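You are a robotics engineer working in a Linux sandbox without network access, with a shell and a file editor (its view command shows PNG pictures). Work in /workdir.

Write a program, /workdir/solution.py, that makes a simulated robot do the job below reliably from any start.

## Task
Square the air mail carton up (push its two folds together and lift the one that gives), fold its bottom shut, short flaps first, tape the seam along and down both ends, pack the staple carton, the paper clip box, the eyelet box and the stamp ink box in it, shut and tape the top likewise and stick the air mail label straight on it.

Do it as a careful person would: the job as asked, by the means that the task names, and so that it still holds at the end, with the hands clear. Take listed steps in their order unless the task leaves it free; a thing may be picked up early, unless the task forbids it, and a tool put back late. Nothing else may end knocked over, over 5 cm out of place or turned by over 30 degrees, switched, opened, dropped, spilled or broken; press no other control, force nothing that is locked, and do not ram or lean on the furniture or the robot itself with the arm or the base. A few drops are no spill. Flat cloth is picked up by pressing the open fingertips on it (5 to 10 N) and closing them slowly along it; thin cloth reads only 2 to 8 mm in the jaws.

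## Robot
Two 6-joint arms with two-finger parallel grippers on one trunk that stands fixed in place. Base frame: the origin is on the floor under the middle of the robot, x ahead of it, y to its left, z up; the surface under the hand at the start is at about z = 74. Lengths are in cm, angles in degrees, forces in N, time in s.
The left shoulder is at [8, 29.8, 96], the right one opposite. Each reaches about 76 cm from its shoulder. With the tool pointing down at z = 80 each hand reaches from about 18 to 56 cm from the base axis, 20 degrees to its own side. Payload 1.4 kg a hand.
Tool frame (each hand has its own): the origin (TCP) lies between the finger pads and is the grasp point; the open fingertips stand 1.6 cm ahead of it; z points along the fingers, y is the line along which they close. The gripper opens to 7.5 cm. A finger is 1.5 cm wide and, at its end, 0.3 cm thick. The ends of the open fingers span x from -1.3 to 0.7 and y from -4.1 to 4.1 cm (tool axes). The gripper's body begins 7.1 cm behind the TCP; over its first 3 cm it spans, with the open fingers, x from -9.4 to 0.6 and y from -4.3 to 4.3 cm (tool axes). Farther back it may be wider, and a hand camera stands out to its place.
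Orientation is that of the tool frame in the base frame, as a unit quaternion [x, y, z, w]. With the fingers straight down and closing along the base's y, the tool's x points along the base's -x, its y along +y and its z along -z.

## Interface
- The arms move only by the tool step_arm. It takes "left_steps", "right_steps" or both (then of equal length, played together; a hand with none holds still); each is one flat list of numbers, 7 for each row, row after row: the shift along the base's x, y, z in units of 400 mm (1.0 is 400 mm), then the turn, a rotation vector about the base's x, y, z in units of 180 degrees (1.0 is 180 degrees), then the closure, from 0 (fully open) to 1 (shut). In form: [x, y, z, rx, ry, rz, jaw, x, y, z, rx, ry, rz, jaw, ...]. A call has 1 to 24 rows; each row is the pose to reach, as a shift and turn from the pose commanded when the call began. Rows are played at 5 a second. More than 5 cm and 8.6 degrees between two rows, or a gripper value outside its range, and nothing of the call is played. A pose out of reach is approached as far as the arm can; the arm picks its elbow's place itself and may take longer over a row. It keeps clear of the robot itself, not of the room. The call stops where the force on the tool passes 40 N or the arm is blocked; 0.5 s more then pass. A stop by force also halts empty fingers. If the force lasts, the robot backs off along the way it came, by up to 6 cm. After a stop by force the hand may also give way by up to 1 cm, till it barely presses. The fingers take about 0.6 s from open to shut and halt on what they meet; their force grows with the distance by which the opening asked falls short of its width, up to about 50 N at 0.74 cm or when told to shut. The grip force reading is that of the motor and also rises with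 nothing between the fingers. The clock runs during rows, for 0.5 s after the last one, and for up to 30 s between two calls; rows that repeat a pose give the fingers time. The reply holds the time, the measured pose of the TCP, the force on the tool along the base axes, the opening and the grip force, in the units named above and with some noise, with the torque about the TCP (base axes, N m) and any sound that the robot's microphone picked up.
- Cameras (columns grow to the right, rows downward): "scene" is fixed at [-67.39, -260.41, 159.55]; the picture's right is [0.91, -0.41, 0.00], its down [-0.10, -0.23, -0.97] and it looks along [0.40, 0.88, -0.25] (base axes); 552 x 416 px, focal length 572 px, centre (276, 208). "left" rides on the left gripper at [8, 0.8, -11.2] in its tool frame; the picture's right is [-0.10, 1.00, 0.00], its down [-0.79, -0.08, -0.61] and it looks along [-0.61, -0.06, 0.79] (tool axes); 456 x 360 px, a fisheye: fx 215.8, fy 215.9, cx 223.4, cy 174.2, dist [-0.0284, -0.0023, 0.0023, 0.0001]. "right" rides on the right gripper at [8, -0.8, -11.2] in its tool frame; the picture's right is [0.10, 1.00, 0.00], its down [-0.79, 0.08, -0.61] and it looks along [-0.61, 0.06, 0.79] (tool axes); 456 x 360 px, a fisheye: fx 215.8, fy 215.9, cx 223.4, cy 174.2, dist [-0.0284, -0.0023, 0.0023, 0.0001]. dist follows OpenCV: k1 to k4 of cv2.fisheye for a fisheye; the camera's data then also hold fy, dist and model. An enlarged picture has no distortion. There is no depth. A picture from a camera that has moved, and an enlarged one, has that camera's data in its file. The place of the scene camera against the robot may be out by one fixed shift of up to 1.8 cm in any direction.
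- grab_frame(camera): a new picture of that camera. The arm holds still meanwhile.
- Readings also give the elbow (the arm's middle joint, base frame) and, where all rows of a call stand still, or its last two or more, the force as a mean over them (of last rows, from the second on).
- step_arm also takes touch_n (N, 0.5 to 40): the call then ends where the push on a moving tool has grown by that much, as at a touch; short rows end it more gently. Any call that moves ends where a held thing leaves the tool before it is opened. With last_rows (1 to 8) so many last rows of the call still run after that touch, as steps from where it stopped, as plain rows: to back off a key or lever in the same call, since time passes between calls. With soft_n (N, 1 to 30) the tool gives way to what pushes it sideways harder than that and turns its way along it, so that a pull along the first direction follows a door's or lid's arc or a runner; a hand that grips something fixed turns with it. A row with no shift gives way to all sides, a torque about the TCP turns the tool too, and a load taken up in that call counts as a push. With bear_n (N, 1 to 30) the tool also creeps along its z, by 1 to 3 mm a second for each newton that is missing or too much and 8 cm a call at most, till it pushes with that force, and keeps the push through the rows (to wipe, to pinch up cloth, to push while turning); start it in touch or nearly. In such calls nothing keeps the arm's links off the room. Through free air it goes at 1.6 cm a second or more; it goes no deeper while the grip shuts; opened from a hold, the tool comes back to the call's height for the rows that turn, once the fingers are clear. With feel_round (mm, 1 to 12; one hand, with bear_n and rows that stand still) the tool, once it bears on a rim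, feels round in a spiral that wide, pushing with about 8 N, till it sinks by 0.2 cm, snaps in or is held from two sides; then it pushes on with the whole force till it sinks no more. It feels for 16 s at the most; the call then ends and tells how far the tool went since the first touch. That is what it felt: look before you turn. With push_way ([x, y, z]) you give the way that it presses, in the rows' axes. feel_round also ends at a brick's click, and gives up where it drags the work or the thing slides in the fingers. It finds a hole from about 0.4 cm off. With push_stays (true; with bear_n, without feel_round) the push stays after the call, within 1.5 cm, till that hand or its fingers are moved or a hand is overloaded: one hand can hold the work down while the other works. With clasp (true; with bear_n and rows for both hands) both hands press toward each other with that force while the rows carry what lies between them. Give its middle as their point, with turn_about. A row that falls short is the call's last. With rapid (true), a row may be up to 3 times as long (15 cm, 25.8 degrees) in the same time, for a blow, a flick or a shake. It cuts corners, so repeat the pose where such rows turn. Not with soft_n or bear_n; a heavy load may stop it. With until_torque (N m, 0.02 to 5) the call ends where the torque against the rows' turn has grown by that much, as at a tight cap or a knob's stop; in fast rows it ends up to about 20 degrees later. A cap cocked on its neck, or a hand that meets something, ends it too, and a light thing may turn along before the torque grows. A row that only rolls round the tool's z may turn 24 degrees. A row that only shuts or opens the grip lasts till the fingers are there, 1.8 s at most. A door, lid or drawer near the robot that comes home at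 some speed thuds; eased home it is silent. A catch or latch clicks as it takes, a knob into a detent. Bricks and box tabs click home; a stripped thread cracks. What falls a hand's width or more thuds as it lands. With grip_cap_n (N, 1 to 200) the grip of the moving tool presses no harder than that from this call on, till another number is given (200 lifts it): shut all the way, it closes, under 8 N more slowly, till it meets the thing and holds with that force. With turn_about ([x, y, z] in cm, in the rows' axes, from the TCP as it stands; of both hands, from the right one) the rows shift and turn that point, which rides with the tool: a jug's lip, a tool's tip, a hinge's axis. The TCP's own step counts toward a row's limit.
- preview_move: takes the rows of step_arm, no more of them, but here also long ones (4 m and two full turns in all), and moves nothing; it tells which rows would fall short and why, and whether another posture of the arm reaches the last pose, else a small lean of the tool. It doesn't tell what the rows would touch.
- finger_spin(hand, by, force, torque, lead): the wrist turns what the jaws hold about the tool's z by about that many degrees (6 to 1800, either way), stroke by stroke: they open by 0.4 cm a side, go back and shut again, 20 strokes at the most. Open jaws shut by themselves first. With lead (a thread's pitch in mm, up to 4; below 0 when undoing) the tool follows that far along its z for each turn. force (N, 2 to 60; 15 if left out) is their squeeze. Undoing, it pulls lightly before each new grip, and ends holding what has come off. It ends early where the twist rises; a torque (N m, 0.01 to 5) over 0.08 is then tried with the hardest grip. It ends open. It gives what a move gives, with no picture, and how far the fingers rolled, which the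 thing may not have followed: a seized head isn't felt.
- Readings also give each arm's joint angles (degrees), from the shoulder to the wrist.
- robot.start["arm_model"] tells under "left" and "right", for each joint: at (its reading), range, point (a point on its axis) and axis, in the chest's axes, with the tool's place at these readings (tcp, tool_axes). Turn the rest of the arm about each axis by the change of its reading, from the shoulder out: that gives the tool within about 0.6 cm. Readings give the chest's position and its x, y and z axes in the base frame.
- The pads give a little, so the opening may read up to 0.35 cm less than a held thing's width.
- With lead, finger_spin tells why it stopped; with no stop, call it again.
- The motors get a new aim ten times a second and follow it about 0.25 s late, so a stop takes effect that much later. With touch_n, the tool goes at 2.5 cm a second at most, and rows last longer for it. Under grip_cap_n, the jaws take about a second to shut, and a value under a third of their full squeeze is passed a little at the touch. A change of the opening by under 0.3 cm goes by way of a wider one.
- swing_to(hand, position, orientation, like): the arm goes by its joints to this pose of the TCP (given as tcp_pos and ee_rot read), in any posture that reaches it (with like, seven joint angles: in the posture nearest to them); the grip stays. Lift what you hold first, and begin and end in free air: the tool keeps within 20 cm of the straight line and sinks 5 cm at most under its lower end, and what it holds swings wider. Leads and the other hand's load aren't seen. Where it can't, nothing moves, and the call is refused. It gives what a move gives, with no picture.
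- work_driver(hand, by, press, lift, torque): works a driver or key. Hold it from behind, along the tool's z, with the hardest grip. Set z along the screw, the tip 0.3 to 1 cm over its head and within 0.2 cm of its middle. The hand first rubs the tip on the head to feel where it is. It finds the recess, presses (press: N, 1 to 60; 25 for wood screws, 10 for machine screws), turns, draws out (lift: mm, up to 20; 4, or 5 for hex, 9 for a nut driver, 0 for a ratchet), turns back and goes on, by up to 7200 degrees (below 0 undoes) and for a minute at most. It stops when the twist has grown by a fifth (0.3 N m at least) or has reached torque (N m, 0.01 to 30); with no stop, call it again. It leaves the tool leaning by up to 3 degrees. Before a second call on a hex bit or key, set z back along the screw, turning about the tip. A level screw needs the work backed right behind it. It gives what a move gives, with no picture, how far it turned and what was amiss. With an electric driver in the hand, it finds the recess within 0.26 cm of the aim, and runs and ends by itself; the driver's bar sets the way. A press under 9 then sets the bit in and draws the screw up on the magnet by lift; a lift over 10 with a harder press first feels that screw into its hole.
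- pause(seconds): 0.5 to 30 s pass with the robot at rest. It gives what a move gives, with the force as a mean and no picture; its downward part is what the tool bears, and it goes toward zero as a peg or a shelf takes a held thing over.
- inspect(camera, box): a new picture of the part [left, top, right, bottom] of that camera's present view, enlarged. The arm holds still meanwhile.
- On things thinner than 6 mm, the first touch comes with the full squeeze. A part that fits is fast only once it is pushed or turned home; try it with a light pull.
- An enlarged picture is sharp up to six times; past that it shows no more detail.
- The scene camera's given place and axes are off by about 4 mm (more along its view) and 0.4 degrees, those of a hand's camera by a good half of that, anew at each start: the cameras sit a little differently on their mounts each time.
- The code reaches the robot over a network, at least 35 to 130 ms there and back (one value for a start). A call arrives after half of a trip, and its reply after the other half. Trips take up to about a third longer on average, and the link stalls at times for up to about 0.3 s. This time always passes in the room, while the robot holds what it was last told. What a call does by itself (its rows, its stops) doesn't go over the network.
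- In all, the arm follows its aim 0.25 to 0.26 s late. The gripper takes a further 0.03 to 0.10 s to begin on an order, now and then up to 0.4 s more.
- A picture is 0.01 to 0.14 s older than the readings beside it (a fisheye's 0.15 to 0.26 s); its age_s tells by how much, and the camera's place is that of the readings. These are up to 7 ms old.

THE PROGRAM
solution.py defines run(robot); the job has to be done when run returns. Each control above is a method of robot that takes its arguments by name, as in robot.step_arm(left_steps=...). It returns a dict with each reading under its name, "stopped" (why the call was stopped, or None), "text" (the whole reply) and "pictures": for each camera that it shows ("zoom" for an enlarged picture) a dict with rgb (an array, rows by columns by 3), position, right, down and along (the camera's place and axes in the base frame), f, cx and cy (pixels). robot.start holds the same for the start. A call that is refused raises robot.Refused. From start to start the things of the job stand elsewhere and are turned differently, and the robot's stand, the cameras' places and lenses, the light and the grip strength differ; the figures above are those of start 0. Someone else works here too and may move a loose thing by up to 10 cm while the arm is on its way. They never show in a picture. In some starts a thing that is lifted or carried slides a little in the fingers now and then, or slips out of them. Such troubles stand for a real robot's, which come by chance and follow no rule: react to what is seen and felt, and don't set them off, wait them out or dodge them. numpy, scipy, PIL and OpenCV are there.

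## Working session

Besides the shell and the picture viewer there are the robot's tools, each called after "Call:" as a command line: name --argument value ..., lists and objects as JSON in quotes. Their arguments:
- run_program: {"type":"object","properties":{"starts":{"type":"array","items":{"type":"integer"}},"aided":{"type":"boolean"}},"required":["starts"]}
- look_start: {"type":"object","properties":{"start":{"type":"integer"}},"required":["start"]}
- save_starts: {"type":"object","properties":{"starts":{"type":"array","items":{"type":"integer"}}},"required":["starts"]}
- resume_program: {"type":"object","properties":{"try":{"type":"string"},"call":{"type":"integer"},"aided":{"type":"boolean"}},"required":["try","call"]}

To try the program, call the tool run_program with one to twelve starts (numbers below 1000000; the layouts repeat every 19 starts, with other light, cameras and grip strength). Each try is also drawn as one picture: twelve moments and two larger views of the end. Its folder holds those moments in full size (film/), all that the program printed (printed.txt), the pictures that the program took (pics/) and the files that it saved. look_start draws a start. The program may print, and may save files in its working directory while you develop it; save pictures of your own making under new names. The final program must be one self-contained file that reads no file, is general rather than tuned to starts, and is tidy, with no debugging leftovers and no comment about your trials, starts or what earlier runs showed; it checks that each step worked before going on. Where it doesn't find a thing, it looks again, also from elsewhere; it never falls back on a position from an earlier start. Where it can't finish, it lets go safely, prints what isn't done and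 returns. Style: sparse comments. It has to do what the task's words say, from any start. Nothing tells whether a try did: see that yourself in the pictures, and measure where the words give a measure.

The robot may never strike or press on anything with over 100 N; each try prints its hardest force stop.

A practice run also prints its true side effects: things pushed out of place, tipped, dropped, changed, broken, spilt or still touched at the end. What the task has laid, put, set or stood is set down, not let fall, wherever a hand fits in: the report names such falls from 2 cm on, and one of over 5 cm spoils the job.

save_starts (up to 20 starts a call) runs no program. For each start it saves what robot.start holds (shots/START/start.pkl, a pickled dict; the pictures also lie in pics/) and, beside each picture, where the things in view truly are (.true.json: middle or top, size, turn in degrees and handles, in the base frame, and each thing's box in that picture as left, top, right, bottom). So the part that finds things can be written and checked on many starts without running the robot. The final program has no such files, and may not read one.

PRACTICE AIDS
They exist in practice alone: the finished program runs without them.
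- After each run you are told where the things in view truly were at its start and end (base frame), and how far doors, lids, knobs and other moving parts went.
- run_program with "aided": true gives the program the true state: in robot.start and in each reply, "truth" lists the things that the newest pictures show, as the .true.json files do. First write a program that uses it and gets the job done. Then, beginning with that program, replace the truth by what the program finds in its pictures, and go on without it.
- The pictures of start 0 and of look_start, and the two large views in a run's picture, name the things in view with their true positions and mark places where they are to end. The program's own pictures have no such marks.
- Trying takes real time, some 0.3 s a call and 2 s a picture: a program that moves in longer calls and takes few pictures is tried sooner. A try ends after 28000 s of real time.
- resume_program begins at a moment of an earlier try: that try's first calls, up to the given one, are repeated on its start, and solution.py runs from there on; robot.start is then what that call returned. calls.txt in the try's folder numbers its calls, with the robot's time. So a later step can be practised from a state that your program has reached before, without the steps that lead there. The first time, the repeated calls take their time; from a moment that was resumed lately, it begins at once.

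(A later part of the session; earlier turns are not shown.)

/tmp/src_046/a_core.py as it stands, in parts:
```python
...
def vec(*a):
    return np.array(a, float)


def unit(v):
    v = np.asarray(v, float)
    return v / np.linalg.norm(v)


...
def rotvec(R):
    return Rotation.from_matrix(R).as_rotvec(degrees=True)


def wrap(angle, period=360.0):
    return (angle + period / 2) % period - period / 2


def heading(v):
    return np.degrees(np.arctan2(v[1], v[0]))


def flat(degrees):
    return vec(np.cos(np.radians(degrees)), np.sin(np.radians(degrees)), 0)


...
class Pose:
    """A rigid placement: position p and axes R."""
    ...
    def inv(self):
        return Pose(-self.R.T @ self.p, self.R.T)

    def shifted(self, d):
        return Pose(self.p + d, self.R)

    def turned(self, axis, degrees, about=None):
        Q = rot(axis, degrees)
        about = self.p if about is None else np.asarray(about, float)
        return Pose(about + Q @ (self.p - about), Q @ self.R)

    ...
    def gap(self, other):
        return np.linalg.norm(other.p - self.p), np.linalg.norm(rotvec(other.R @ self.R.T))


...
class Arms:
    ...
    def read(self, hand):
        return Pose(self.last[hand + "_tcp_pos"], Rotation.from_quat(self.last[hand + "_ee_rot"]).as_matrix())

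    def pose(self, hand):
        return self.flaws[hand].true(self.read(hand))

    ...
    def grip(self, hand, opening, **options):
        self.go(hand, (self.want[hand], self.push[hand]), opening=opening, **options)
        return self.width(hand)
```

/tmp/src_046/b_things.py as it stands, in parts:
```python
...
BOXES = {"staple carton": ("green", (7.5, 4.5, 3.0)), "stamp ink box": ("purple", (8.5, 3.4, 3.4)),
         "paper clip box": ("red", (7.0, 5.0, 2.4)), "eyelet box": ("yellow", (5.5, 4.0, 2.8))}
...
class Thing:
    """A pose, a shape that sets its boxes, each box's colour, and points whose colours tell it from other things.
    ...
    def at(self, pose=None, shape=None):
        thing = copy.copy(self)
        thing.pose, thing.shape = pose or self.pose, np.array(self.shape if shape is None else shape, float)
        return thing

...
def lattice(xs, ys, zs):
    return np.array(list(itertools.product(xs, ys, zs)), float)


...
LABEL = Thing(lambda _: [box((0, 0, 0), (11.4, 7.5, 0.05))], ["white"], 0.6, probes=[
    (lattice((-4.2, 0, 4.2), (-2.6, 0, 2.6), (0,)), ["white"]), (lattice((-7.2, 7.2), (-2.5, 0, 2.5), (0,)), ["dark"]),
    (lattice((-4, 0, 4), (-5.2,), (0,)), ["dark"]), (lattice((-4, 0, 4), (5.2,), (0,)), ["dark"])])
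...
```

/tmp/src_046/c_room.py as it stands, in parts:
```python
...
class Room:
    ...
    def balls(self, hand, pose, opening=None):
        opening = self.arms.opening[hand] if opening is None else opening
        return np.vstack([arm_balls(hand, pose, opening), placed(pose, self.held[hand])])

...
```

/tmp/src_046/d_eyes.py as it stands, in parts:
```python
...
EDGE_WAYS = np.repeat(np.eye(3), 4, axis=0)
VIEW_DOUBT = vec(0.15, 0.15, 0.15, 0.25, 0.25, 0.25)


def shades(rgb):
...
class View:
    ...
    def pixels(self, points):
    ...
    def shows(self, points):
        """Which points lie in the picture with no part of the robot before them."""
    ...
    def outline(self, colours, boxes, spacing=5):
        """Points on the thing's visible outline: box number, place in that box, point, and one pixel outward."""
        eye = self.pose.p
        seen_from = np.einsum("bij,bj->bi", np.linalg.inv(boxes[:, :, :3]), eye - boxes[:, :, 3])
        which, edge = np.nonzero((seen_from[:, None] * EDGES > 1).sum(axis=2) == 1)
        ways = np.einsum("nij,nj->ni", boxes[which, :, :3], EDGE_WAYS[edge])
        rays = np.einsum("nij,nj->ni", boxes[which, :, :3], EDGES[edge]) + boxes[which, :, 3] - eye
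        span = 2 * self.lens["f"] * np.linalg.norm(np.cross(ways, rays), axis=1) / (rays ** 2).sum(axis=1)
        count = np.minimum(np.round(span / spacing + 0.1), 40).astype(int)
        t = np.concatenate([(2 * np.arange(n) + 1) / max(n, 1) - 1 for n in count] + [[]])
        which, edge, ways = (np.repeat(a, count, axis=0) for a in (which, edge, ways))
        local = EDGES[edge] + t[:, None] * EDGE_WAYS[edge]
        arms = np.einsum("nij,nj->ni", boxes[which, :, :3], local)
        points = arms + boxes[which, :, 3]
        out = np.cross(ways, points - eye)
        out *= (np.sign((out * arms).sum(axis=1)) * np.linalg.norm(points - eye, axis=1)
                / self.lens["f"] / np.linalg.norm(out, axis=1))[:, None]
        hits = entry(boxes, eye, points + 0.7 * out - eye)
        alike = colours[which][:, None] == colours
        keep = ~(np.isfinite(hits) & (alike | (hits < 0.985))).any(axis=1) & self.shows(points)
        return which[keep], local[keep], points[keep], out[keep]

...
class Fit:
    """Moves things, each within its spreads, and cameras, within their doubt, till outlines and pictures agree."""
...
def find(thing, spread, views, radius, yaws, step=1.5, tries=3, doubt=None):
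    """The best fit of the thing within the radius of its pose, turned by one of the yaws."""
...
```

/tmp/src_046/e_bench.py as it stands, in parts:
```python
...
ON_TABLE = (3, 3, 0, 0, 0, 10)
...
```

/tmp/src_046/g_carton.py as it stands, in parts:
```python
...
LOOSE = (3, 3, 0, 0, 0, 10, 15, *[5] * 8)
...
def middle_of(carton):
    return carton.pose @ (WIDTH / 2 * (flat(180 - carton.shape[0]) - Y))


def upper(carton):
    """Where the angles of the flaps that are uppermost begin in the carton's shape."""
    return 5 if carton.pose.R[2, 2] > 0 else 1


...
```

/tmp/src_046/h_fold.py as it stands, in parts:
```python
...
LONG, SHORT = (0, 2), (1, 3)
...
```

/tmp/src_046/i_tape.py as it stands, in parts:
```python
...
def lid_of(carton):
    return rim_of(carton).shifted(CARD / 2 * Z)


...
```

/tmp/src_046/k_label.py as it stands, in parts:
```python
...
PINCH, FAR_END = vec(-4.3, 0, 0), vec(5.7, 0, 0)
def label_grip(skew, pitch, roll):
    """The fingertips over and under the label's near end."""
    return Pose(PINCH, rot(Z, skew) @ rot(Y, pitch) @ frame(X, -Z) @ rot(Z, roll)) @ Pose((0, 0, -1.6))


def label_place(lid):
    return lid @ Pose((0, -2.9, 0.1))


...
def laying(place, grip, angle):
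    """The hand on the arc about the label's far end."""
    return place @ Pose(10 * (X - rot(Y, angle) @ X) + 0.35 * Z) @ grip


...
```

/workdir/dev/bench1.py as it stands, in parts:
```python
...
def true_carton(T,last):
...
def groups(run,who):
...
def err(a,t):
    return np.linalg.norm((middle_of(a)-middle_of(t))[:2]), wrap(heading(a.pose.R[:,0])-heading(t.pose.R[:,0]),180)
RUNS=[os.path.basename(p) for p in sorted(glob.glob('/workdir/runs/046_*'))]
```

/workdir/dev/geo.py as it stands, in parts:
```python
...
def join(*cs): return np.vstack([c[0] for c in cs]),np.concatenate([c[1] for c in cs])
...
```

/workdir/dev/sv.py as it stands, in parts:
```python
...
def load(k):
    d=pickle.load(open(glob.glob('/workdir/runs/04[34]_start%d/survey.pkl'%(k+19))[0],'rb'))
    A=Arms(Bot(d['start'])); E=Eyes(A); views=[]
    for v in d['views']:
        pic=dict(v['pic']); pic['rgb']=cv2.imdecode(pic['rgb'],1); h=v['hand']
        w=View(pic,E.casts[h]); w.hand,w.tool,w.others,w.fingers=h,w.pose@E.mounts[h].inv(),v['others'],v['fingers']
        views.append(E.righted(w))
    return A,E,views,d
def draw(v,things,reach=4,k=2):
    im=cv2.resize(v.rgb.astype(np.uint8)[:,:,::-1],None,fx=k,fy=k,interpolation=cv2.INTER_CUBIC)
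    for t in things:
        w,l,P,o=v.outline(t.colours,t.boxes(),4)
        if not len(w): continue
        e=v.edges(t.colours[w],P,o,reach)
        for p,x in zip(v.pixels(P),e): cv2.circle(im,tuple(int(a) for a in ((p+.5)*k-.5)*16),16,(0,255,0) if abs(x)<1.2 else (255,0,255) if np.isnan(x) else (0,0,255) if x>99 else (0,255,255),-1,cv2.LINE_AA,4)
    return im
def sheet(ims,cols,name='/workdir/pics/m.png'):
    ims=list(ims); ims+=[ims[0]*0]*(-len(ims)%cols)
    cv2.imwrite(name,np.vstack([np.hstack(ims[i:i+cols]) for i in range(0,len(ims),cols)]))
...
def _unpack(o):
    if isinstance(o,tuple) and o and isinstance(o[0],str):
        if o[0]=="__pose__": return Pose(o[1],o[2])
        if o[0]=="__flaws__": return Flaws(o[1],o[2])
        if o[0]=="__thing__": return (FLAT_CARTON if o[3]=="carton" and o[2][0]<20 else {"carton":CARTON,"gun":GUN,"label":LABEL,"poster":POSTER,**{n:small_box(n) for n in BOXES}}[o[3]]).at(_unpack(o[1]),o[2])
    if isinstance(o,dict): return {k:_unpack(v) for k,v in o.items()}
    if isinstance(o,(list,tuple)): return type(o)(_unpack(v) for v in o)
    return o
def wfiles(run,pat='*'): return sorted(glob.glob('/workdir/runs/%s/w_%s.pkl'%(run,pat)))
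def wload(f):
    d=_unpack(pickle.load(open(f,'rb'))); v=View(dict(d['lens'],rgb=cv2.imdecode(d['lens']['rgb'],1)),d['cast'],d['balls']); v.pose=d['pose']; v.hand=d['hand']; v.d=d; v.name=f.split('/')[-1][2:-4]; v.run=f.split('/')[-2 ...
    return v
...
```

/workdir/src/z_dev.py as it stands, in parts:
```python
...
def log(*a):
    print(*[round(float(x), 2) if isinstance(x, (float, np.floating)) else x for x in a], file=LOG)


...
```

View /workdir/pics/m.png

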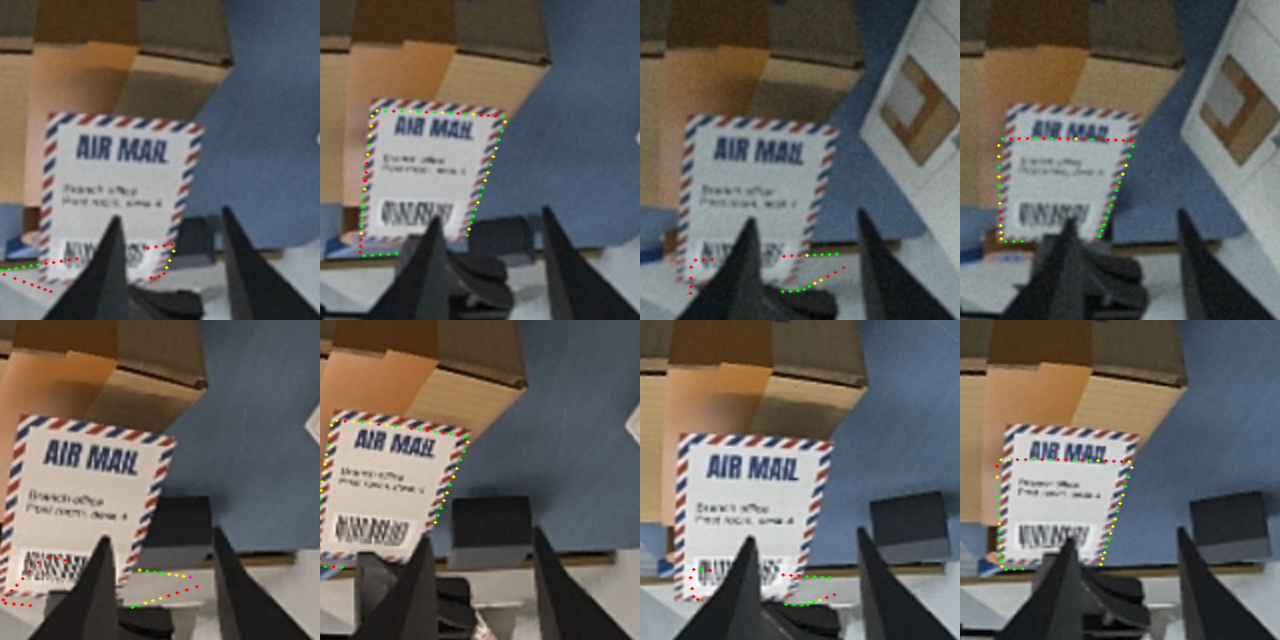

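```bash
cd /workdir && cat > /tmp/t10.py <<'EOF'
exec(open('/workdir/dev/bench1.py').read())
ims=[]
for run in ('046_start38','046_start39','046_start42','046_start54'):
    G=groups(run,('lay_label',))
    fin=wload(wfiles(run,'*stick_label_r')[0]); T=fin.d['truth']['air mail label']; c=true_carton(fin.d['truth'],{}) or fin.d['things']['carton']
    lid=lid_of(c); print(run,'final skew %.1f'%wrap(T['yaw']+90-heading(lid.R[:,0]),180),'place',lid.inv()@T['centre'])
    for (V,prior,t),angle in list(zip(G,(75,55)))[:2]:
        place=label_place(lid_of(prior)); hand=V[0].d['hands']['right']
        v=V[0]; v.balls=v.balls[:-3]
        skews=[(laying(place,label_grip(s,22,r),angle).gap(hand)[1],s,r) for s in range(-30,31,10) for r in (90,-90)]
        _,s,r=min(skews); grip=label_grip(s,22,r); nominal=hand@grip.inv()@Pose().turned(Y,33,PINCH)
        for mask in ('white','paper'):
          for pert in (0,8,-8):
            L=Thing(LABEL.build,[mask],.5)
            f=Fit([L.at(nominal@Pose().turned(Z,pert,PINCH))],[(.6,.6,.6,8,8,8)],[v],(40,30,20,14,9,6,4,3))
            rel=nominal.inv()@f.thing.pose; tr=v.d['truth'].get('air mail label')
            P=place.inv()@f.thing.pose
            print('  ',angle,mask,pert,'%.2f/%d'%(f.share,f.count),rel.p,rotvec(rel.R),'far',P@FAR_END,'y-axis',P.R[:,1],'true',tr and nominal.inv()@tr['centre'])
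            if pert==0 and mask=='white': ims.append(draw(v,[f.thing],k=2)[80:400,280:600])
sheet(ims,4)
EOF
python3 /tmp/t10.py
```

```text
046_start38 final skew -0.4 place [ 0.67 -2.61  0.04]
   75 white 0 0.35/17 [ 0.24 -0.26 -0.08] [ 3.35 -0.18 -0.23] far [11.69 -0.1   4.58] y-axis [0.03 1.   0.05] true [ 0.69 -0.05 -0.15]
   75 white 8 0.27/13 [ 0.05 -0.03 -0.39] [-5.56 -1.29  3.49] far [11.4   0.5   4.51] y-axis [-0.11  0.99 -0.05] true [ 0.69 -0.05 -0.15]
   75 white -8 0.38/19 [ 0.14 -0.22 -0.22] [-3.47 -0.1   3.07] far [11.52  0.27  4.5 ] y-axis [-0.08  1.   -0.02] true [ 0.69 -0.05 -0.15]
   75 paper 0 0.35/19 [0.73 0.2  0.14] [ 0.81 -1.87 -1.02] far [12.31  0.28  4.63] y-axis [0.02 1.   0.  ] true [ 0.69 -0.05 -0.15]
   75 paper 8 0.39/20 [0.47 0.19 0.12] [-5.98  3.16  0.97] far [11.8   0.45  4.34] y-axis [-0.08  0.99 -0.07] true [ 0.69 -0.05 -0.15]
   75 paper -8 0.41/22 [ 0.56  0.05 -0.09] [ 0.81 -0.66 -2.5 ] far [11.98 -0.02  4.44] y-axis [ 0.04  1.   -0.01] true [ 0.69 -0.05 -0.15]
   55 white 0 0.25/13 [0.35 0.43 0.07] [-2.62  2.62  0.93] far [8.42 0.59 2.49] y-axis [-0.04  1.   -0.02] true [ 0.79  0.23 -0.1 ]
   55 white 8 0.36/19 [0.35 0.53 0.17] [-1.3   2.18  1.55] far [8.5  0.76 2.61] y-axis [-0.04  1.    0.  ] true [ 0.79  0.23 -0.1 ]
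   55 white -8 0.35/19 [ 0.44  0.04 -0.11] [ 0.27  5.26 -2.36] far [ 8.23 -0.11  2.08] y-axis [ 0.03  1.   -0.02] true [ 0.79  0.23 -0.1 ]
   55 paper 0 0.44/23 [0.83 0.33 0.3 ] [-0.43  0.75  0.46] far [9.05 0.45 2.57] y-axis [-0.01  1.    0.  ] true [ 0.79  0.23 -0.1 ]
   55 paper 8 0.47/24 [0.88 0.53 0.2 ] [-5.64  0.68  0.97] far [9.04 0.7  2.46] y-axis [-0.07  1.   -0.07] true [ 0.79  0.23 -0.1 ]
   55 paper -8 0.40/21 [0.83 0.41 0.28] [-3.7   3.17  0.03] far [8.9  0.48 2.35] y-axis [-0.04  1.   -0.05] true [ 0.79  0.23 -0.1 ]
046_start39 final skew -0.9 place [ 0.44 -2.79  0.03]
   75 white 0 0.27/14 [ 0.27 -0.1  -0.35] [3.07 3.5  0.76] far [11.39 -0.02  3.85] y-axis [0.02 1.   0.05] true [ 0.79 -0.31 -0.36]
   75 white 8 0.25/13 [ 0.31 -0.11 -0.26] [1.71 3.02 1.56] far [11.5   0.05  3.94] y-axis [-0.    1.    0.04] true [ 0.79 -0.31 -0.36]
   75 white -8 0.33/17 [ 0.17 -0.05 -0.53] [-2.19 -1.1  -1.6 ] far [11.47 -0.21  4.13] y-axis [ 0.01  1.   -0.04] true [ 0.79 -0.31 -0.36]
   75 paper 0 0.40/21 [ 0.55 -0.06 -0.33] [-4.04  0.74 -0.63] far [11.8  -0.13  3.94] y-axis [-0.03  1.   -0.06] true [ 0.79 -0.31 -0.36]
   75 paper 8 0.33/18 [ 0.56 -0.02 -0.29] [-1.8   1.01 -0.7 ] far [11.81 -0.1   3.95] y-axis [-0.    1.   -0.03] true [ 0.79 -0.31 -0.36]
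   75 paper -8 0.40/21 [ 0.54 -0.13 -0.36] [-1.12  2.36 -0.65] far [11.67 -0.2   3.78] y-axis [ 0.    1.   -0.02] true [ 0.79 -0.31 -0.36]
   55 white 0 0.36/19 [0.51 0.14 0.05] [-4.02  2.    0.98] far [8.62 0.22 2.41] y-axis [-0.05  1.   -0.05] true [ 0.9   0.02 -0.23]
   55 white 8 0.31/17 [0.55 0.23 0.15] [-2.92  2.01  1.19] far [8.71 0.34 2.47] y-axis [-0.04  1.   -0.03] true [ 0.9   0.02 -0.23]
   55 white -8 0.33/18 [0.65 0.16 0.18] [-3.29  2.09 -0.04] far [8.81 0.15 2.44] y-axis [-0.03  1.   -0.04] true [ 0.9   0.02 -0.23]
   55 paper 0 0.45/24 [0.79 0.16 0.34] [-5.01  4.91  0.87] far [8.84 0.22 2.27] y-axis [-0.06  1.   -0.06] true [ 0.9   0.02 -0.23]
   55 paper 8 0.46/25 [0.82 0.21 0.27] [-4.25  3.06  0.88] far [8.95 0.28 2.34] y-axis [-0.05  1.   -0.05] true [ 0.9   0.02 -0.23]
   55 paper -8 0.52/27 [0.75 0.08 0.14] [-3.3   3.45  0.57] far [8.79 0.12 2.24] y-axis [-0.04  1.   -0.04] true [ 0.9   0.02 -0.23]
046_start42 final skew 3.1 place [ 0.61 -2.56  0.05]
   75 white 0 0.33/19 [ 0.33 -0.41 -0.37] [-3.87  1.25  6.38] far [11.46  0.41  3.98] y-axis [-0.14  0.99  0.01] true [ 0.95 -0.09 -0.1 ]
   75 white 8 0.31/18 [ 0.38 -0.26 -0.2 ] [4.36 0.18 1.14] far [11.7   0.04  4.18] y-axis [0.02 1.   0.08] true [ 0.95 -0.09 -0.1 ]
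   75 white -8 0.34/20 [ 0.05 -0.36 -0.26] [ 2.21  5.25 -0.22] far [11.1  -0.19  3.89] y-axis [0.02 1.   0.03] true [ 0.95 -0.09 -0.1 ]
   75 paper 0 0.46/27 [ 0.7   0.1  -0.27] [-5.99 -2.05  0.51] far [12.04  0.35  4.13] y-axis [-0.07  0.99 -0.08] true [ 0.95 -0.09 -0.1 ]
   75 paper 8 0.46/28 [ 0.72  0.14 -0.26] [-6.01 -1.16  0.44] far [12.02  0.38  4.05] y-axis [-0.07  0.99 -0.08] true [ 0.95 -0.09 -0.1 ]
   75 paper -8 0.50/30 [ 0.51  0.02 -0.45] [-9.09  0.66 -0.59] far [11.64  0.15  3.86] y-axis [-0.08  0.99 -0.14] true [ 0.95 -0.09 -0.1 ]
   55 white 0 0.25/13 [ 0.5   0.23 -0.17] [-1.6   3.36 -2.  ] far [8.5  0.03 1.92] y-axis [ 0.01  1.   -0.03] true [1.07 0.18 0.02]
   55 white 8 0.37/19 [ 0.49  0.43 -0.09] [-4.48  5.23  0.38] far [8.42 0.45 1.83] y-axis [-0.05  1.   -0.05] true [1.07 0.18 0.02]
   55 white -8 0.29/15 [ 0.39  0.11 -0.35] [-0.25  3.22 -3.49] far [ 8.31 -0.23  1.84] y-axis [ 0.05  1.   -0.03] true [1.07 0.18 0.02]
   55 paper 0 0.41/21 [0.89 0.49 0.29] [-4.89  2.59  0.73] far [9.11 0.55 2.14] y-axis [-0.06  1.   -0.05] true [1.07 0.18 0.02]
   55 paper 8 0.55/29 [0.94 0.47 0.1 ] [-6.3   2.59  1.61] far [9.05 0.62 1.95] y-axis [-0.09  0.99 -0.07] true [1.07 0.18 0.02]
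   55 paper -8 0.55/29 [0.9  0.35 0.28] [-3.55  4.19  1.7 ] far [9.02 0.51 2.01] y-axis [-0.06  1.   -0.02] true [1.07 0.18 0.02]
046_start54 final skew 0.5 place [ 0.12 -2.74  0.03]
   75 white 0 0.34/16 [-0.05 -0.05 -0.45] [-1.78 -2.39  2.62] far [11.4   0.29  4.4 ] y-axis [-0.06  1.    0.  ] true [ 0.26 -0.23 -0.32]
   75 white 8 0.42/20 [-0.06  0.02 -0.43] [-1.98 -2.49  2.69] far [11.41  0.37  4.43] y-axis [-0.06  1.   -0.  ] true [ 0.26 -0.23 -0.32]
   75 white -8 0.41/18 [-0.38 -0.37 -0.21] [ 6.23  6.06 -1.08] far [10.78 -0.37  4.09] y-axis [0.08 0.99 0.08] true [ 0.26 -0.23 -0.32]
   75 paper 0 0.45/23 [ 0.33  0.22 -0.  ] [-2.91  0.31 -2.16] far [11.82  0.08  4.35] y-axis [ 0.    1.   -0.06] true [ 0.26 -0.23 -0.32]
   75 paper 8 0.53/25 [0.47 0.11 0.03] [-1.37  0.65  0.71] far [11.94  0.26  4.27] y-axis [-0.03  1.   -0.01] true [ 0.26 -0.23 -0.32]
   75 paper -8 0.47/24 [ 0.33  0.13 -0.07] [-3.24  0.33 -1.79] far [11.79  0.03  4.29] y-axis [-0.01  1.   -0.06] true [ 0.26 -0.23 -0.32]
   55 white 0 0.37/19 [ 0.21  0.37 -0.16] [-2.05 -0.28  0.53] far [8.5  0.65 2.36] y-axis [-0.03  1.   -0.01] true [ 0.49  0.03 -0.24]
   55 white 8 0.31/16 [ 0.19  0.35 -0.15] [-3.11  0.27  1.56] far [8.46 0.73 2.34] y-axis [-0.05  1.   -0.02] true [ 0.49  0.03 -0.24]
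   55 white -8 0.35/18 [ 0.22  0.31 -0.13] [-2.21  1.1   0.86] far [8.45 0.62 2.26] y-axis [-0.03  1.   -0.01] true [ 0.49  0.03 -0.24]
   55 paper 0 0.58/31 [0.67 0.25 0.41] [0.4  1.85 1.86] far [9.07 0.66 2.41] y-axis [-0.02  1.    0.04] true [ 0.49  0.03 -0.24]
   55 paper 8 0.51/27 [0.52 0.32 0.08] [-3.5   3.78  1.66] far [8.65 0.71 2.05] y-axis [-0.06  1.   -0.02] true [ 0.49  0.03 -0.24]
   55 paper -8 0.46/23 [ 0.54  0.19 -0.04] [-2.66  0.1   1.05] far [8.82 0.53 2.24] y-axis [-0.04  1.   -0.02] true [ 0.49  0.03 -0.24]
```

View /workdir/pics/m.png

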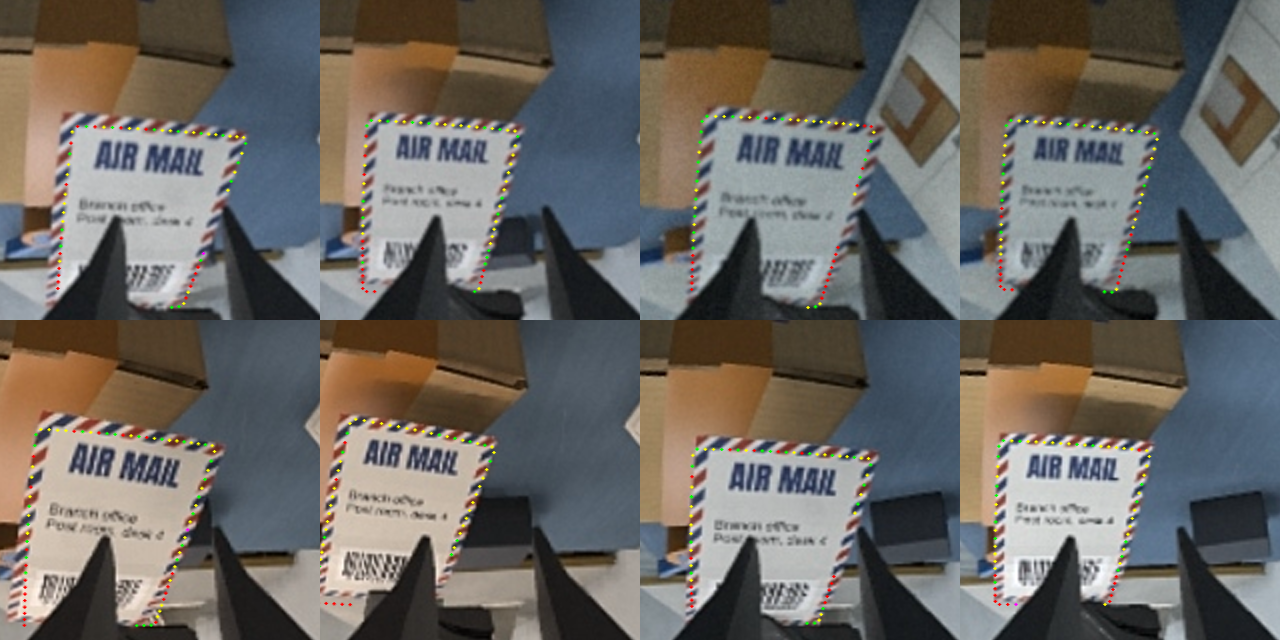

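```bash
cd /workdir && cat > /tmp/t11.py <<'EOF'
exec(open('/workdir/dev/bench1.py').read())
def warmth(views,points):
    out=[]
    for v in views:
        r,_,b=np.log(255*v.read(v.rgb,v.pixels(points)[None])[0].T+6); out.append(np.where(v.shows(points),r-b,np.nan))
    return np.array(out)
np.seterr(all='ignore'); import warnings; warnings.simplefilter('ignore')
for run in RUNS:
    for V,prior,t in groups(run,('check_flaps','stick_label','herd')):
        if t is None: continue
        c=Fit([prior.at(shape=t.shape)],[LOOSE],V).thing; lid=lid_of(c); hd=heading(lid.R[:,0])
        if min(t.shape[np.add(LONG,upper(t))])<80 and not ('check' in V[0].name and run[-2:]=='38'): continue
        s=''
        for v in V:
            s+='  '+v.hand[0]
            for name,pts in (('top',[lattice((x,),(-1,0,1),(0,)) for x in (-9,-6,0,6,9)]),('L',[lattice((10.9,),(-1,0,1),(-z,)) for z in (2.2,3,4,5)]),('R',[lattice((-10.9,),(-1,0,1),(-z,)) for z in (2.2,3,4,5)])):
                n={'top':Z,'L':X,'R':-X}[name]; cs=[]
                if unit(v.pose.p-lid@pts[1][1])@(lid.R@n)<.15: continue
                for p in pts:
                    mid=np.nanmedian(warmth([v],lid@p)); side=np.nanmedian(warmth([v],lid@np.vstack([p+4.6*Y,p-4.6*Y]))); cs.append(mid-side)
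                s+=' %s %s'%(name,' '.join('%2.0f'%(100*x) for x in cs))
        print(run[-2:],V[0].name[:9],'hd%3.0f'%hd,s)
EOF
python3 /tmp/t11.py
```

```text
38 123_check hd 88   l top 18  1 -6 -2  2 L -4 -2 -1 -8  r top -0  1 20 -0 12 R -0 -1  1 -14
38 133_check hd 91   l top  6  2 -1 -1 -1 L  2  2  2 -8  r top  1 -0 -0 -0  2 R -7  1 -1 -10
38 200_check hd146   l top 35 30 30 37 44 L 77 71 75 66  r top 49 48 49 47 45
38 204_herd_ hd146   l top 35 41 40 51 44 L 66 59 57 55  r top 36 27 16  8 12 R 24 22 22 25
38 212_herd_ hd 93   l L 39 44 43 48  r top 52 47 42 46 45 R 50 50 53 53
38 325_check hd 88   l top -10  4 -6  2  3 L -1 -4 -10 -0  r top -0  1  6  2 -13 R  1  1 -13 15
38 335_check hd 88   l top 16  1 -1 -1 -1 L -1  1 -16  1  r top  2  0 -1 -1 16 R -1  1 -14 11
38 406_check hd135   l top 55 43 48 51 52 L 62 62 61 62  r top 57 58 60 56 55
38 410_herd_ hd136   l top 28 28 31 41 43 L 50 43 40 45  r top 43 37 24 12 24 R 21 25 24 31
38 418_herd_ hd 78   l top  5  9 10 23 29 L 50 53 53 60  r top 48 44 33 33 43 R 50 53 52 49
38 469_stick hd 78   l top 61 51 -47 -28 62 L 25 27 39 38  r top 65 38 -45 -9 65 R 61 60 63 65
39 176_check hd148   l top 32 28 29 35 43 L 80 88 80 80  r top nan 41 49 49 47
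39 180_herd_ hd148   l top 31 31 39 45 59 L 62 79 74 71  r top 37 25 13  9 13 R 31 34 43 44
39 188_herd_ hd 93   l L 43 46 47 47  r top 46 41 37 50 45 R 47 45 43 46
39 365_check hd137   l top 41 40 42 48 53 L 68 64 71 67  r top 55 54 54 57 57
39 369_herd_ hd137   l top 21 27 36 43 45 L 45 48 53 46  r top 43 36 20 14 20 R 34 29 24 33
39 377_herd_ hd 77   l top 19  8 19 28 39 L 44 43 52 51  r top 42 35 32 34 48 R 48 50 52 48
39 415_stick hd 77   l top 60 53 -47 -18 57 L 24 23 29 28  r top 58 19 -48  1 66 R 65 66 66 61
42 185_check hd146   l top 31 24 31 43 50 L 75 80 77 77  r top nan 52 52 52 54
42 189_herd_ hd146   l top 31 30 36 47 44 L 63 57 58 57  r top 35 26 15 16 19 R 34 37 36 32
42 197_herd_ hd 92   l L 53 45 50 54  r top 48 46 43 44 54 R 48 55 51 52
42 388_check hd136   l top 51 40 47 56 58 L 68 71 66 65  r top 59 60 60 57 62
42 392_herd_ hd137   l top 28 27 35 50 53 L 43 38 42 39  r top 40 35 19 10 27 R 25 23 26 36
42 400_herd_ hd 68   l top 17 10 21 26 33 L 56 57 59 63  r top 39 40 37 39 50 R 48 51 53 54
42 449_stick hd 66   l top 58 56 -50 -28 61 L  3 -3 18 30  r top 61 26 -50 24 74 R 70 64 63 67
44 191_check hd151   l top 30 33 39 48 52 L 92 89 95 90  r top 50 49 52 46 47
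44 195_herd_ hd151   l top 33 31 42 48 46 L 75 74 64 71  r top 33 27 15  4  8 R 18 18 17 18
44 203_herd_ hd 93   l L 44 45 47 51  r top 49 43 38 51 50 R 43 45 53 45
47 247_check hd147   l top 36 36 40 49 50 L 82 72 81 76  r top nan 46 53 52 49
47 251_herd_ hd138   l top -3  2 38 46 45 L 53 57 52 53  r top 42 32 24  8 -9 R 28 30 33 32
47 254_herd_ hd149   l top 23 17 21 30 29 L 62 55 53 53  r top -20  0 -5 -9 -10 R -1 -2  3 -11
54 208_check hd148   l top 35 29 33 41 46 L 77 80 80 81  r top 47 53 53 50 53
54 212_herd_ hd148   l top 35 33 41 50 51 L 56 51 48 48  r top 33 26 16  6 18 R 26 25 28 30
54 220_herd_ hd 93   l L 39 40 41 43  r top 54 49 44 50 41 R 50 53 54 50
54 389_check hd136   l top 53 47 49 55 55 L 55 54 57 56  r top 63 62 62 59 57
54 393_herd_ hd137   l top 32 30 36 51 50 L 36 44 55 45  r top 39 35 22 14 24 R 27 24 25 30
54 401_herd_ hd 78   l top  6 10 19 27 37 L 45 44 48 59  r top 45 41 35 39 52 R 50 49 50 49
54 436_stick hd 78   l top 61 43 -49  2 60 L 24 20 27 31  r top 66 -7 -49 29 74 R 65 63 66 60
```

```bash
cd /workdir && cat > /tmp/t12.py <<'EOF'
exec(open('/workdir/dev/bench1.py').read())
N={'gun':'blue tape gun','label':'air mail label'}
for run in RUNS:
    seen={}
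    for f in wfiles(run):
        d=_unpack(pickle.load(open(f,'rb')))
        for n,t in d['things'].items():
            T=d['truth'].get(N.get(n,n))
            if n=='carton':
                c=true_carton(d['truth'],{})
                if c is None: continue
                e=np.linalg.norm(middle_of(c)-middle_of(t))
            elif T and 'centre' in T: e=np.linalg.norm((t.pose@((-14.25,5.3,0) if n=='gun' else (0,0,0))-T['centre'])[:2])
            else: continue
            if e>2 and not seen.get(n): print(run,f.split('/')[-1],n,'%.1f'%e)
            seen[n]=e>2
EOF
python3 /tmp/t12.py; grep -h "SEE" runs/045_*/log.txt | grep UNSURE | cut -c1-170 | head -20
```

```text
046_start38 w_104_spy_seek_l.pkl carton 4.2
046_start39 w_086_spy_seek_l.pkl carton 4.4
046_start42 w_082_spy_seek_l.pkl carton 4.6
046_start44 w_096_spy_seek_l.pkl carton 4.4
046_start44 w_188_lay_gun_r.pkl carton 2.4
046_start47 w_152_spy_seek_l.pkl carton 3.3
046_start54 w_116_spy_seek_l.pkl carton 4.3
[79] SEE eyelet box (66.1 24.5 74.0) hd 3 UNSURE 0.62/10 0.69/11 0.56/9 0.56/9 ERR(-7.9 1.6 0.0)(-0.0 0.0 0.4)
[81] SEE eyelet box (66.1 24.5 74.0) hd 3 UNSURE 0.62/10 0.69/11 0.56/9 0.56/9 ERR(-7.9 1.6 0.0)(-0.0 0.0 0.4)
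[90] SEE eyelet box (66.2 24.5 74.0) hd 4 UNSURE 0.56/9 0.62/10 0.56/9 0.47/7 ERR(-7.9 1.6 0.0)(-0.0 0.0 0.9)
[92] SEE eyelet box (66.2 24.5 74.0) hd 4 UNSURE 0.56/9 0.62/10 0.56/9 0.47/7 ERR(-7.9 1.6 0.0)(-0.0 0.0 0.9)
[101] SEE eyelet box (66.3 24.5 74.0) hd 4 UNSURE 0.62/10 0.75/12 0.56/9 0.50/8 ERR(-7.8 1.6 0.0)(-0.0 0.0 0.6)
[103] SEE eyelet box (66.3 24.5 74.0) hd 4 UNSURE 0.62/10 0.75/12 0.56/9 0.50/8 ERR(-7.8 1.6 0.0)(-0.0 0.0 0.6)
[112] SEE eyelet box (66.3 24.5 74.0) hd 4 UNSURE 0.56/9 0.69/11 0.44/7 0.44/7 ERR(-8.0 1.6 0.0)(0.0 0.0 -0.3)
[114] SEE eyelet box (66.3 24.5 74.0) hd 4 UNSURE 0.56/9 0.69/11 0.44/7 0.44/7 ERR(-8.0 1.6 0.0)(0.0 0.0 -0.3)
[123] SEE eyelet box (66.5 24.5 74.0) hd 4 UNSURE 0.69/11 0.56/9 0.53/8 0.38/6 ERR(-8.2 1.6 0.0)(0.0 0.0 -0.1)
[125] SEE eyelet box (66.5 24.5 74.0) hd 4 UNSURE 0.69/11 0.56/9 0.53/8 0.38/6 ERR(-8.2 1.6 0.0)(0.0 0.0 -0.1)
[134] SEE eyelet box (66.9 24.4 74.0) hd 4 UNSURE 0.56/9 0.56/9 0.44/7 0.44/7 ERR(-7.9 1.5 0.0)(0.0 0.0 -0.0)
[136] SEE eyelet box (66.9 24.4 74.0) hd 4 UNSURE 0.56/9 0.56/9 0.44/7 0.44/7 ERR(-7.9 1.5 0.0)(0.0 0.0 -0.0)
[70] SEE stamp ink box (60.2 20.2 74.0) hd 89 UNSURE 0.69/11 0.69/11 0.36/5 0.47/8 ERR(0.3 -0.2 -0.0)(-0.0 -0.0 -1.7)
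```

```bash
cd /workdir && python3 - <<'EOF'
import re
p='src/d_eyes.py'; s=open(p).read()
s=s.replace('''        out *= (np.sign((out * arms).sum(axis=1)) * np.linalg.norm(points - eye, axis=1)
                / self.lens["f"] / np.linalg.norm(out, axis=1))[:, None]
''','''        grain = np.maximum(np.linalg.norm(points - eye, axis=1) / self.lens["f"], GRAIN)
        out *= (np.sign((out * arms).sum(axis=1)) * grain / np.linalg.norm(out, axis=1))[:, None]
''').replace('VIEW_DOUBT = vec(0.15, 0.15, 0.15, 0.25, 0.25, 0.25)\n','VIEW_DOUBT = vec(0.15, 0.15, 0.15, 0.25, 0.25, 0.25)\nGRAIN = 0.12\n')
open(p,'w').write(s)
EOF
cat > /tmp/t13.py <<'EOF'
exec(open('/workdir/dev/bench1.py').read())
G=[]
for run in RUNS:
    for V,prior,t in groups(run,('herd','turn_over','fold_short','fold_long','put_in','lay_tape','spy_seek','slide_flat','open_flat')):
        if t is None or V[0].run[-2:]=='47' and V[0].name[:3] in('251','254'): continue
        G.append((V,prior.at(shape=np.where(np.abs(prior.shape-t.shape)>25,t.shape,prior.shape)),t))
for GRAIN in (0,.1,.14,.18):
    R=[]
    for V,prior,t in G:
        f=Fit([prior],[LOOSE if prior.shape[0]>20 else ON_TABLE],V); R.append((f.share,*np.abs(err(f.thing,t))))
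    R=np.array(R); print(GRAIN,len(R),'share',np.percentile(R[:,0],[0,2,10,50]),'pos',np.percentile(R[:,1],[50,90,99,100]),'yaw',np.percentile(R[:,2],[50,90,99,100]))
    for who,names in (('take_box',BOXES),('take_gun',['gun']),('lay_gun',['gun']),('take_label',['label'])):
        R=[]
        for run in RUNS:
            for f in wfiles(run,'*_'+who+'_*'):
                v=wload(f); h=v.d['hands'][v.hand].p
                n=min((n for n in names if n in v.d['things']),key=lambda n:np.linalg.norm(v.d['things'][n].pose.p-h)); T=v.d['truth'].get({'gun':'blue tape gun','label':'air mail label'}.get(n,n))
                if not T: continue
                f=Fit([v.d['things'][n]],[ON_TABLE],[v]); P=f.thing.pose
                R.append((f.share,np.linalg.norm((P@((-14.25,5.3,0) if n=='gun' else (0,0,0))-T['centre'])[:2]),abs(wrap(heading(P.R[:,0])-T['yaw'],90))))
        R=np.array(R); print('    ',who,len(R),'share',np.percentile(R[:,0],[0,10,50]),'pos',np.percentile(R[:,1],[50,90,100]),'yaw',np.percentile(R[:,2],[50,90,100]))
EOF
python3 /tmp/t13.py
```

```text
0 190 share [0.6  0.66 0.72 0.84] pos [0.23 0.45 0.85 1.48] yaw [0.24 0.6  0.92 1.26]
     take_box 36 share [0.72 0.77 0.87] pos [0.38 0.62 0.71] yaw [0.25 0.53 1.  ]
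     take_gun 20 share [0.27 0.51 0.66] pos [0.37 0.54 0.6 ] yaw [0.57 1.1  1.52]
     lay_gun 20 share [0.31 0.47 0.67] pos [0.33 0.55 0.61] yaw [0.44 0.9  1.33]
     take_label 4 share [0.69 0.72 0.84] pos [0.46 0.54 0.56] yaw [0.68 0.97 1.1 ]
0.1 190 share [0.57 0.67 0.73 0.84] pos [0.24 0.46 0.99 1.51] yaw [0.25 0.54 0.97 1.19]
     take_box 36 share [0.72 0.77 0.88] pos [0.38 0.61 0.66] yaw [0.23 0.51 0.98]
     take_gun 20 share [0.26 0.51 0.68] pos [0.35 0.54 0.62] yaw [0.56 1.13 1.47]
     lay_gun 20 share [0.31 0.47 0.68] pos [0.33 0.56 0.63] yaw [0.48 0.91 1.43]
     take_label 4 share [0.69 0.73 0.85] pos [0.46 0.53 0.55] yaw [0.68 1.01 1.12]
0.14 190 share [0.65 0.7  0.75 0.85] pos [0.25 0.48 0.91 1.31] yaw [0.24 0.68 1.19 2.71]
     take_box 36 share [0.72 0.78 0.87] pos [0.38 0.62 0.78] yaw [0.29 0.58 0.98]
     take_gun 20 share [0.29 0.49 0.67] pos [0.37 0.58 0.65] yaw [0.54 1.37 1.49]
     lay_gun 20 share [0.32 0.45 0.65] pos [0.34 0.58 0.65] yaw [0.55 1.08 1.55]
     take_label 4 share [0.82 0.82 0.86] pos [0.47 0.5  0.5 ] yaw [0.93 1.5  1.73]
0.18 190 share [0.66 0.7  0.76 0.86] pos [0.25 0.53 1.15 1.25] yaw [0.26 0.76 1.51 4.19]
     take_box 36 share [0.69 0.75 0.86] pos [0.36 0.61 0.88] yaw [0.37 0.76 1.03]
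     take_gun 20 share [0.3  0.44 0.66] pos [0.4  0.61 0.71] yaw [0.44 1.22 1.82]
     lay_gun 20 share [0.32 0.41 0.64] pos [0.34 0.62 0.67] yaw [0.57 1.33 1.79]
     take_label 4 share [0.88 0.88 0.92] pos [0.48 0.51 0.52] yaw [0.7  1.14 1.19]
```

```bash
cd /workdir && cat > /tmp/t14.py <<'EOF'
exec(open('/workdir/dev/bench1.py').read())
GRAIN=float(sys.argv[1]); dice=np.random.default_rng(1)
G=[]
for run in RUNS[:5]:
    for V,prior,t in groups(run,('herd','turn_over','fold_short','fold_long','put_in','lay_tape','slide_flat','open_flat')):
        if t is None or V[0].run[-2:]=='47' and V[0].name[:3] in('251','254'): continue
        G.append((V,prior.at(shape=np.where(np.abs(prior.shape-t.shape)>25,t.shape,prior.shape)),t))
R=[]
for V,prior,t in G:
    p=prior.at(prior.pose.turned(Z,dice.uniform(-15,15),middle_of(prior)).shifted(dice.uniform(2,10)*flat(dice.uniform(0,360))))
    sp=LOOSE if prior.shape[0]>20 else ON_TABLE
    for k,f in enumerate((Fit([p],[sp],V),find(p,sp,V,13,range(-45,46,15)))):
        e=np.abs(err(f.thing,t)); R.append((k,f.share,*e))
        if f.share>.55 and (e[0]>1.5 or e[1]>5): print(GRAIN,V[0].run[-2:],V[0].name,k,'%.2f/%d'%(f.share,f.count),e,f.error[:6])
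R=np.array(R); good=(R[:,2]<1.5)&(R[:,3]<5)
for k in (0,1): print(GRAIN,k,'converged',good[R[:,0]==k].mean())
EOF
export OMP_NUM_THREADS=1; python3 /tmp/t14.py 0 > /tmp/a.txt & python3 /tmp/t14.py 0.13 > /tmp/b.txt; wait; cat /tmp/a.txt /tmp/b.txt
```

```text
0.0 38 297_put_in_l 1 0.65/71 [1.79 0.09] [0.24 0.41 0.   0.   0.   0.46]
0.0 38 375_lay_tape_l 1 0.65/87 [1.2  5.38] [0.25 0.18 0.   0.   0.   0.97]
0.0 39 150_lay_tape_l 0 0.77/98 [2.21 0.29] [0.18 0.19 0.   0.   0.   0.66]
0.0 39 192_turn_over_l 1 0.58/120 [2.06 0.4 ] [0.31 0.3  0.   0.   0.   0.49]
0.0 44 236_put_in_l 0 0.63/78 [1.56 0.6 ] [0.42 0.21 0.   0.   0.   0.45]
0.0 0 converged 0.45161290322580644
0.0 1 converged 0.7258064516129032
0.13 38 276_put_in_l 1 0.63/69 [2.83 0.34] [0.34 0.65 0.   0.   0.   0.51]
0.13 38 297_put_in_l 1 0.70/76 [1.93 0.58] [0.25 0.42 0.   0.   0.   0.54]
0.13 39 150_lay_tape_l 0 0.69/104 [2.51 0.63] [0.18 0.2  0.   0.   0.   0.65]
0.13 39 221_put_in_l 0 0.55/76 [2.11 0.43] [0.42 0.32 0.   0.   0.   0.52]
0.13 39 241_put_in_l 0 0.60/58 [3.69 1.01] [0.26 0.37 0.   0.   0.   0.73]
0.13 39 258_put_in_l 0 0.73/72 [1.54 0.21] [0.35 0.86 0.   0.   0.   0.67]
0.13 39 275_put_in_l 0 0.58/52 [6.22 0.31] [0.23 0.33 0.   0.   0.   0.49]
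0.13 0 converged 0.49193548387096775
0.13 1 converged 0.7741935483870968
```

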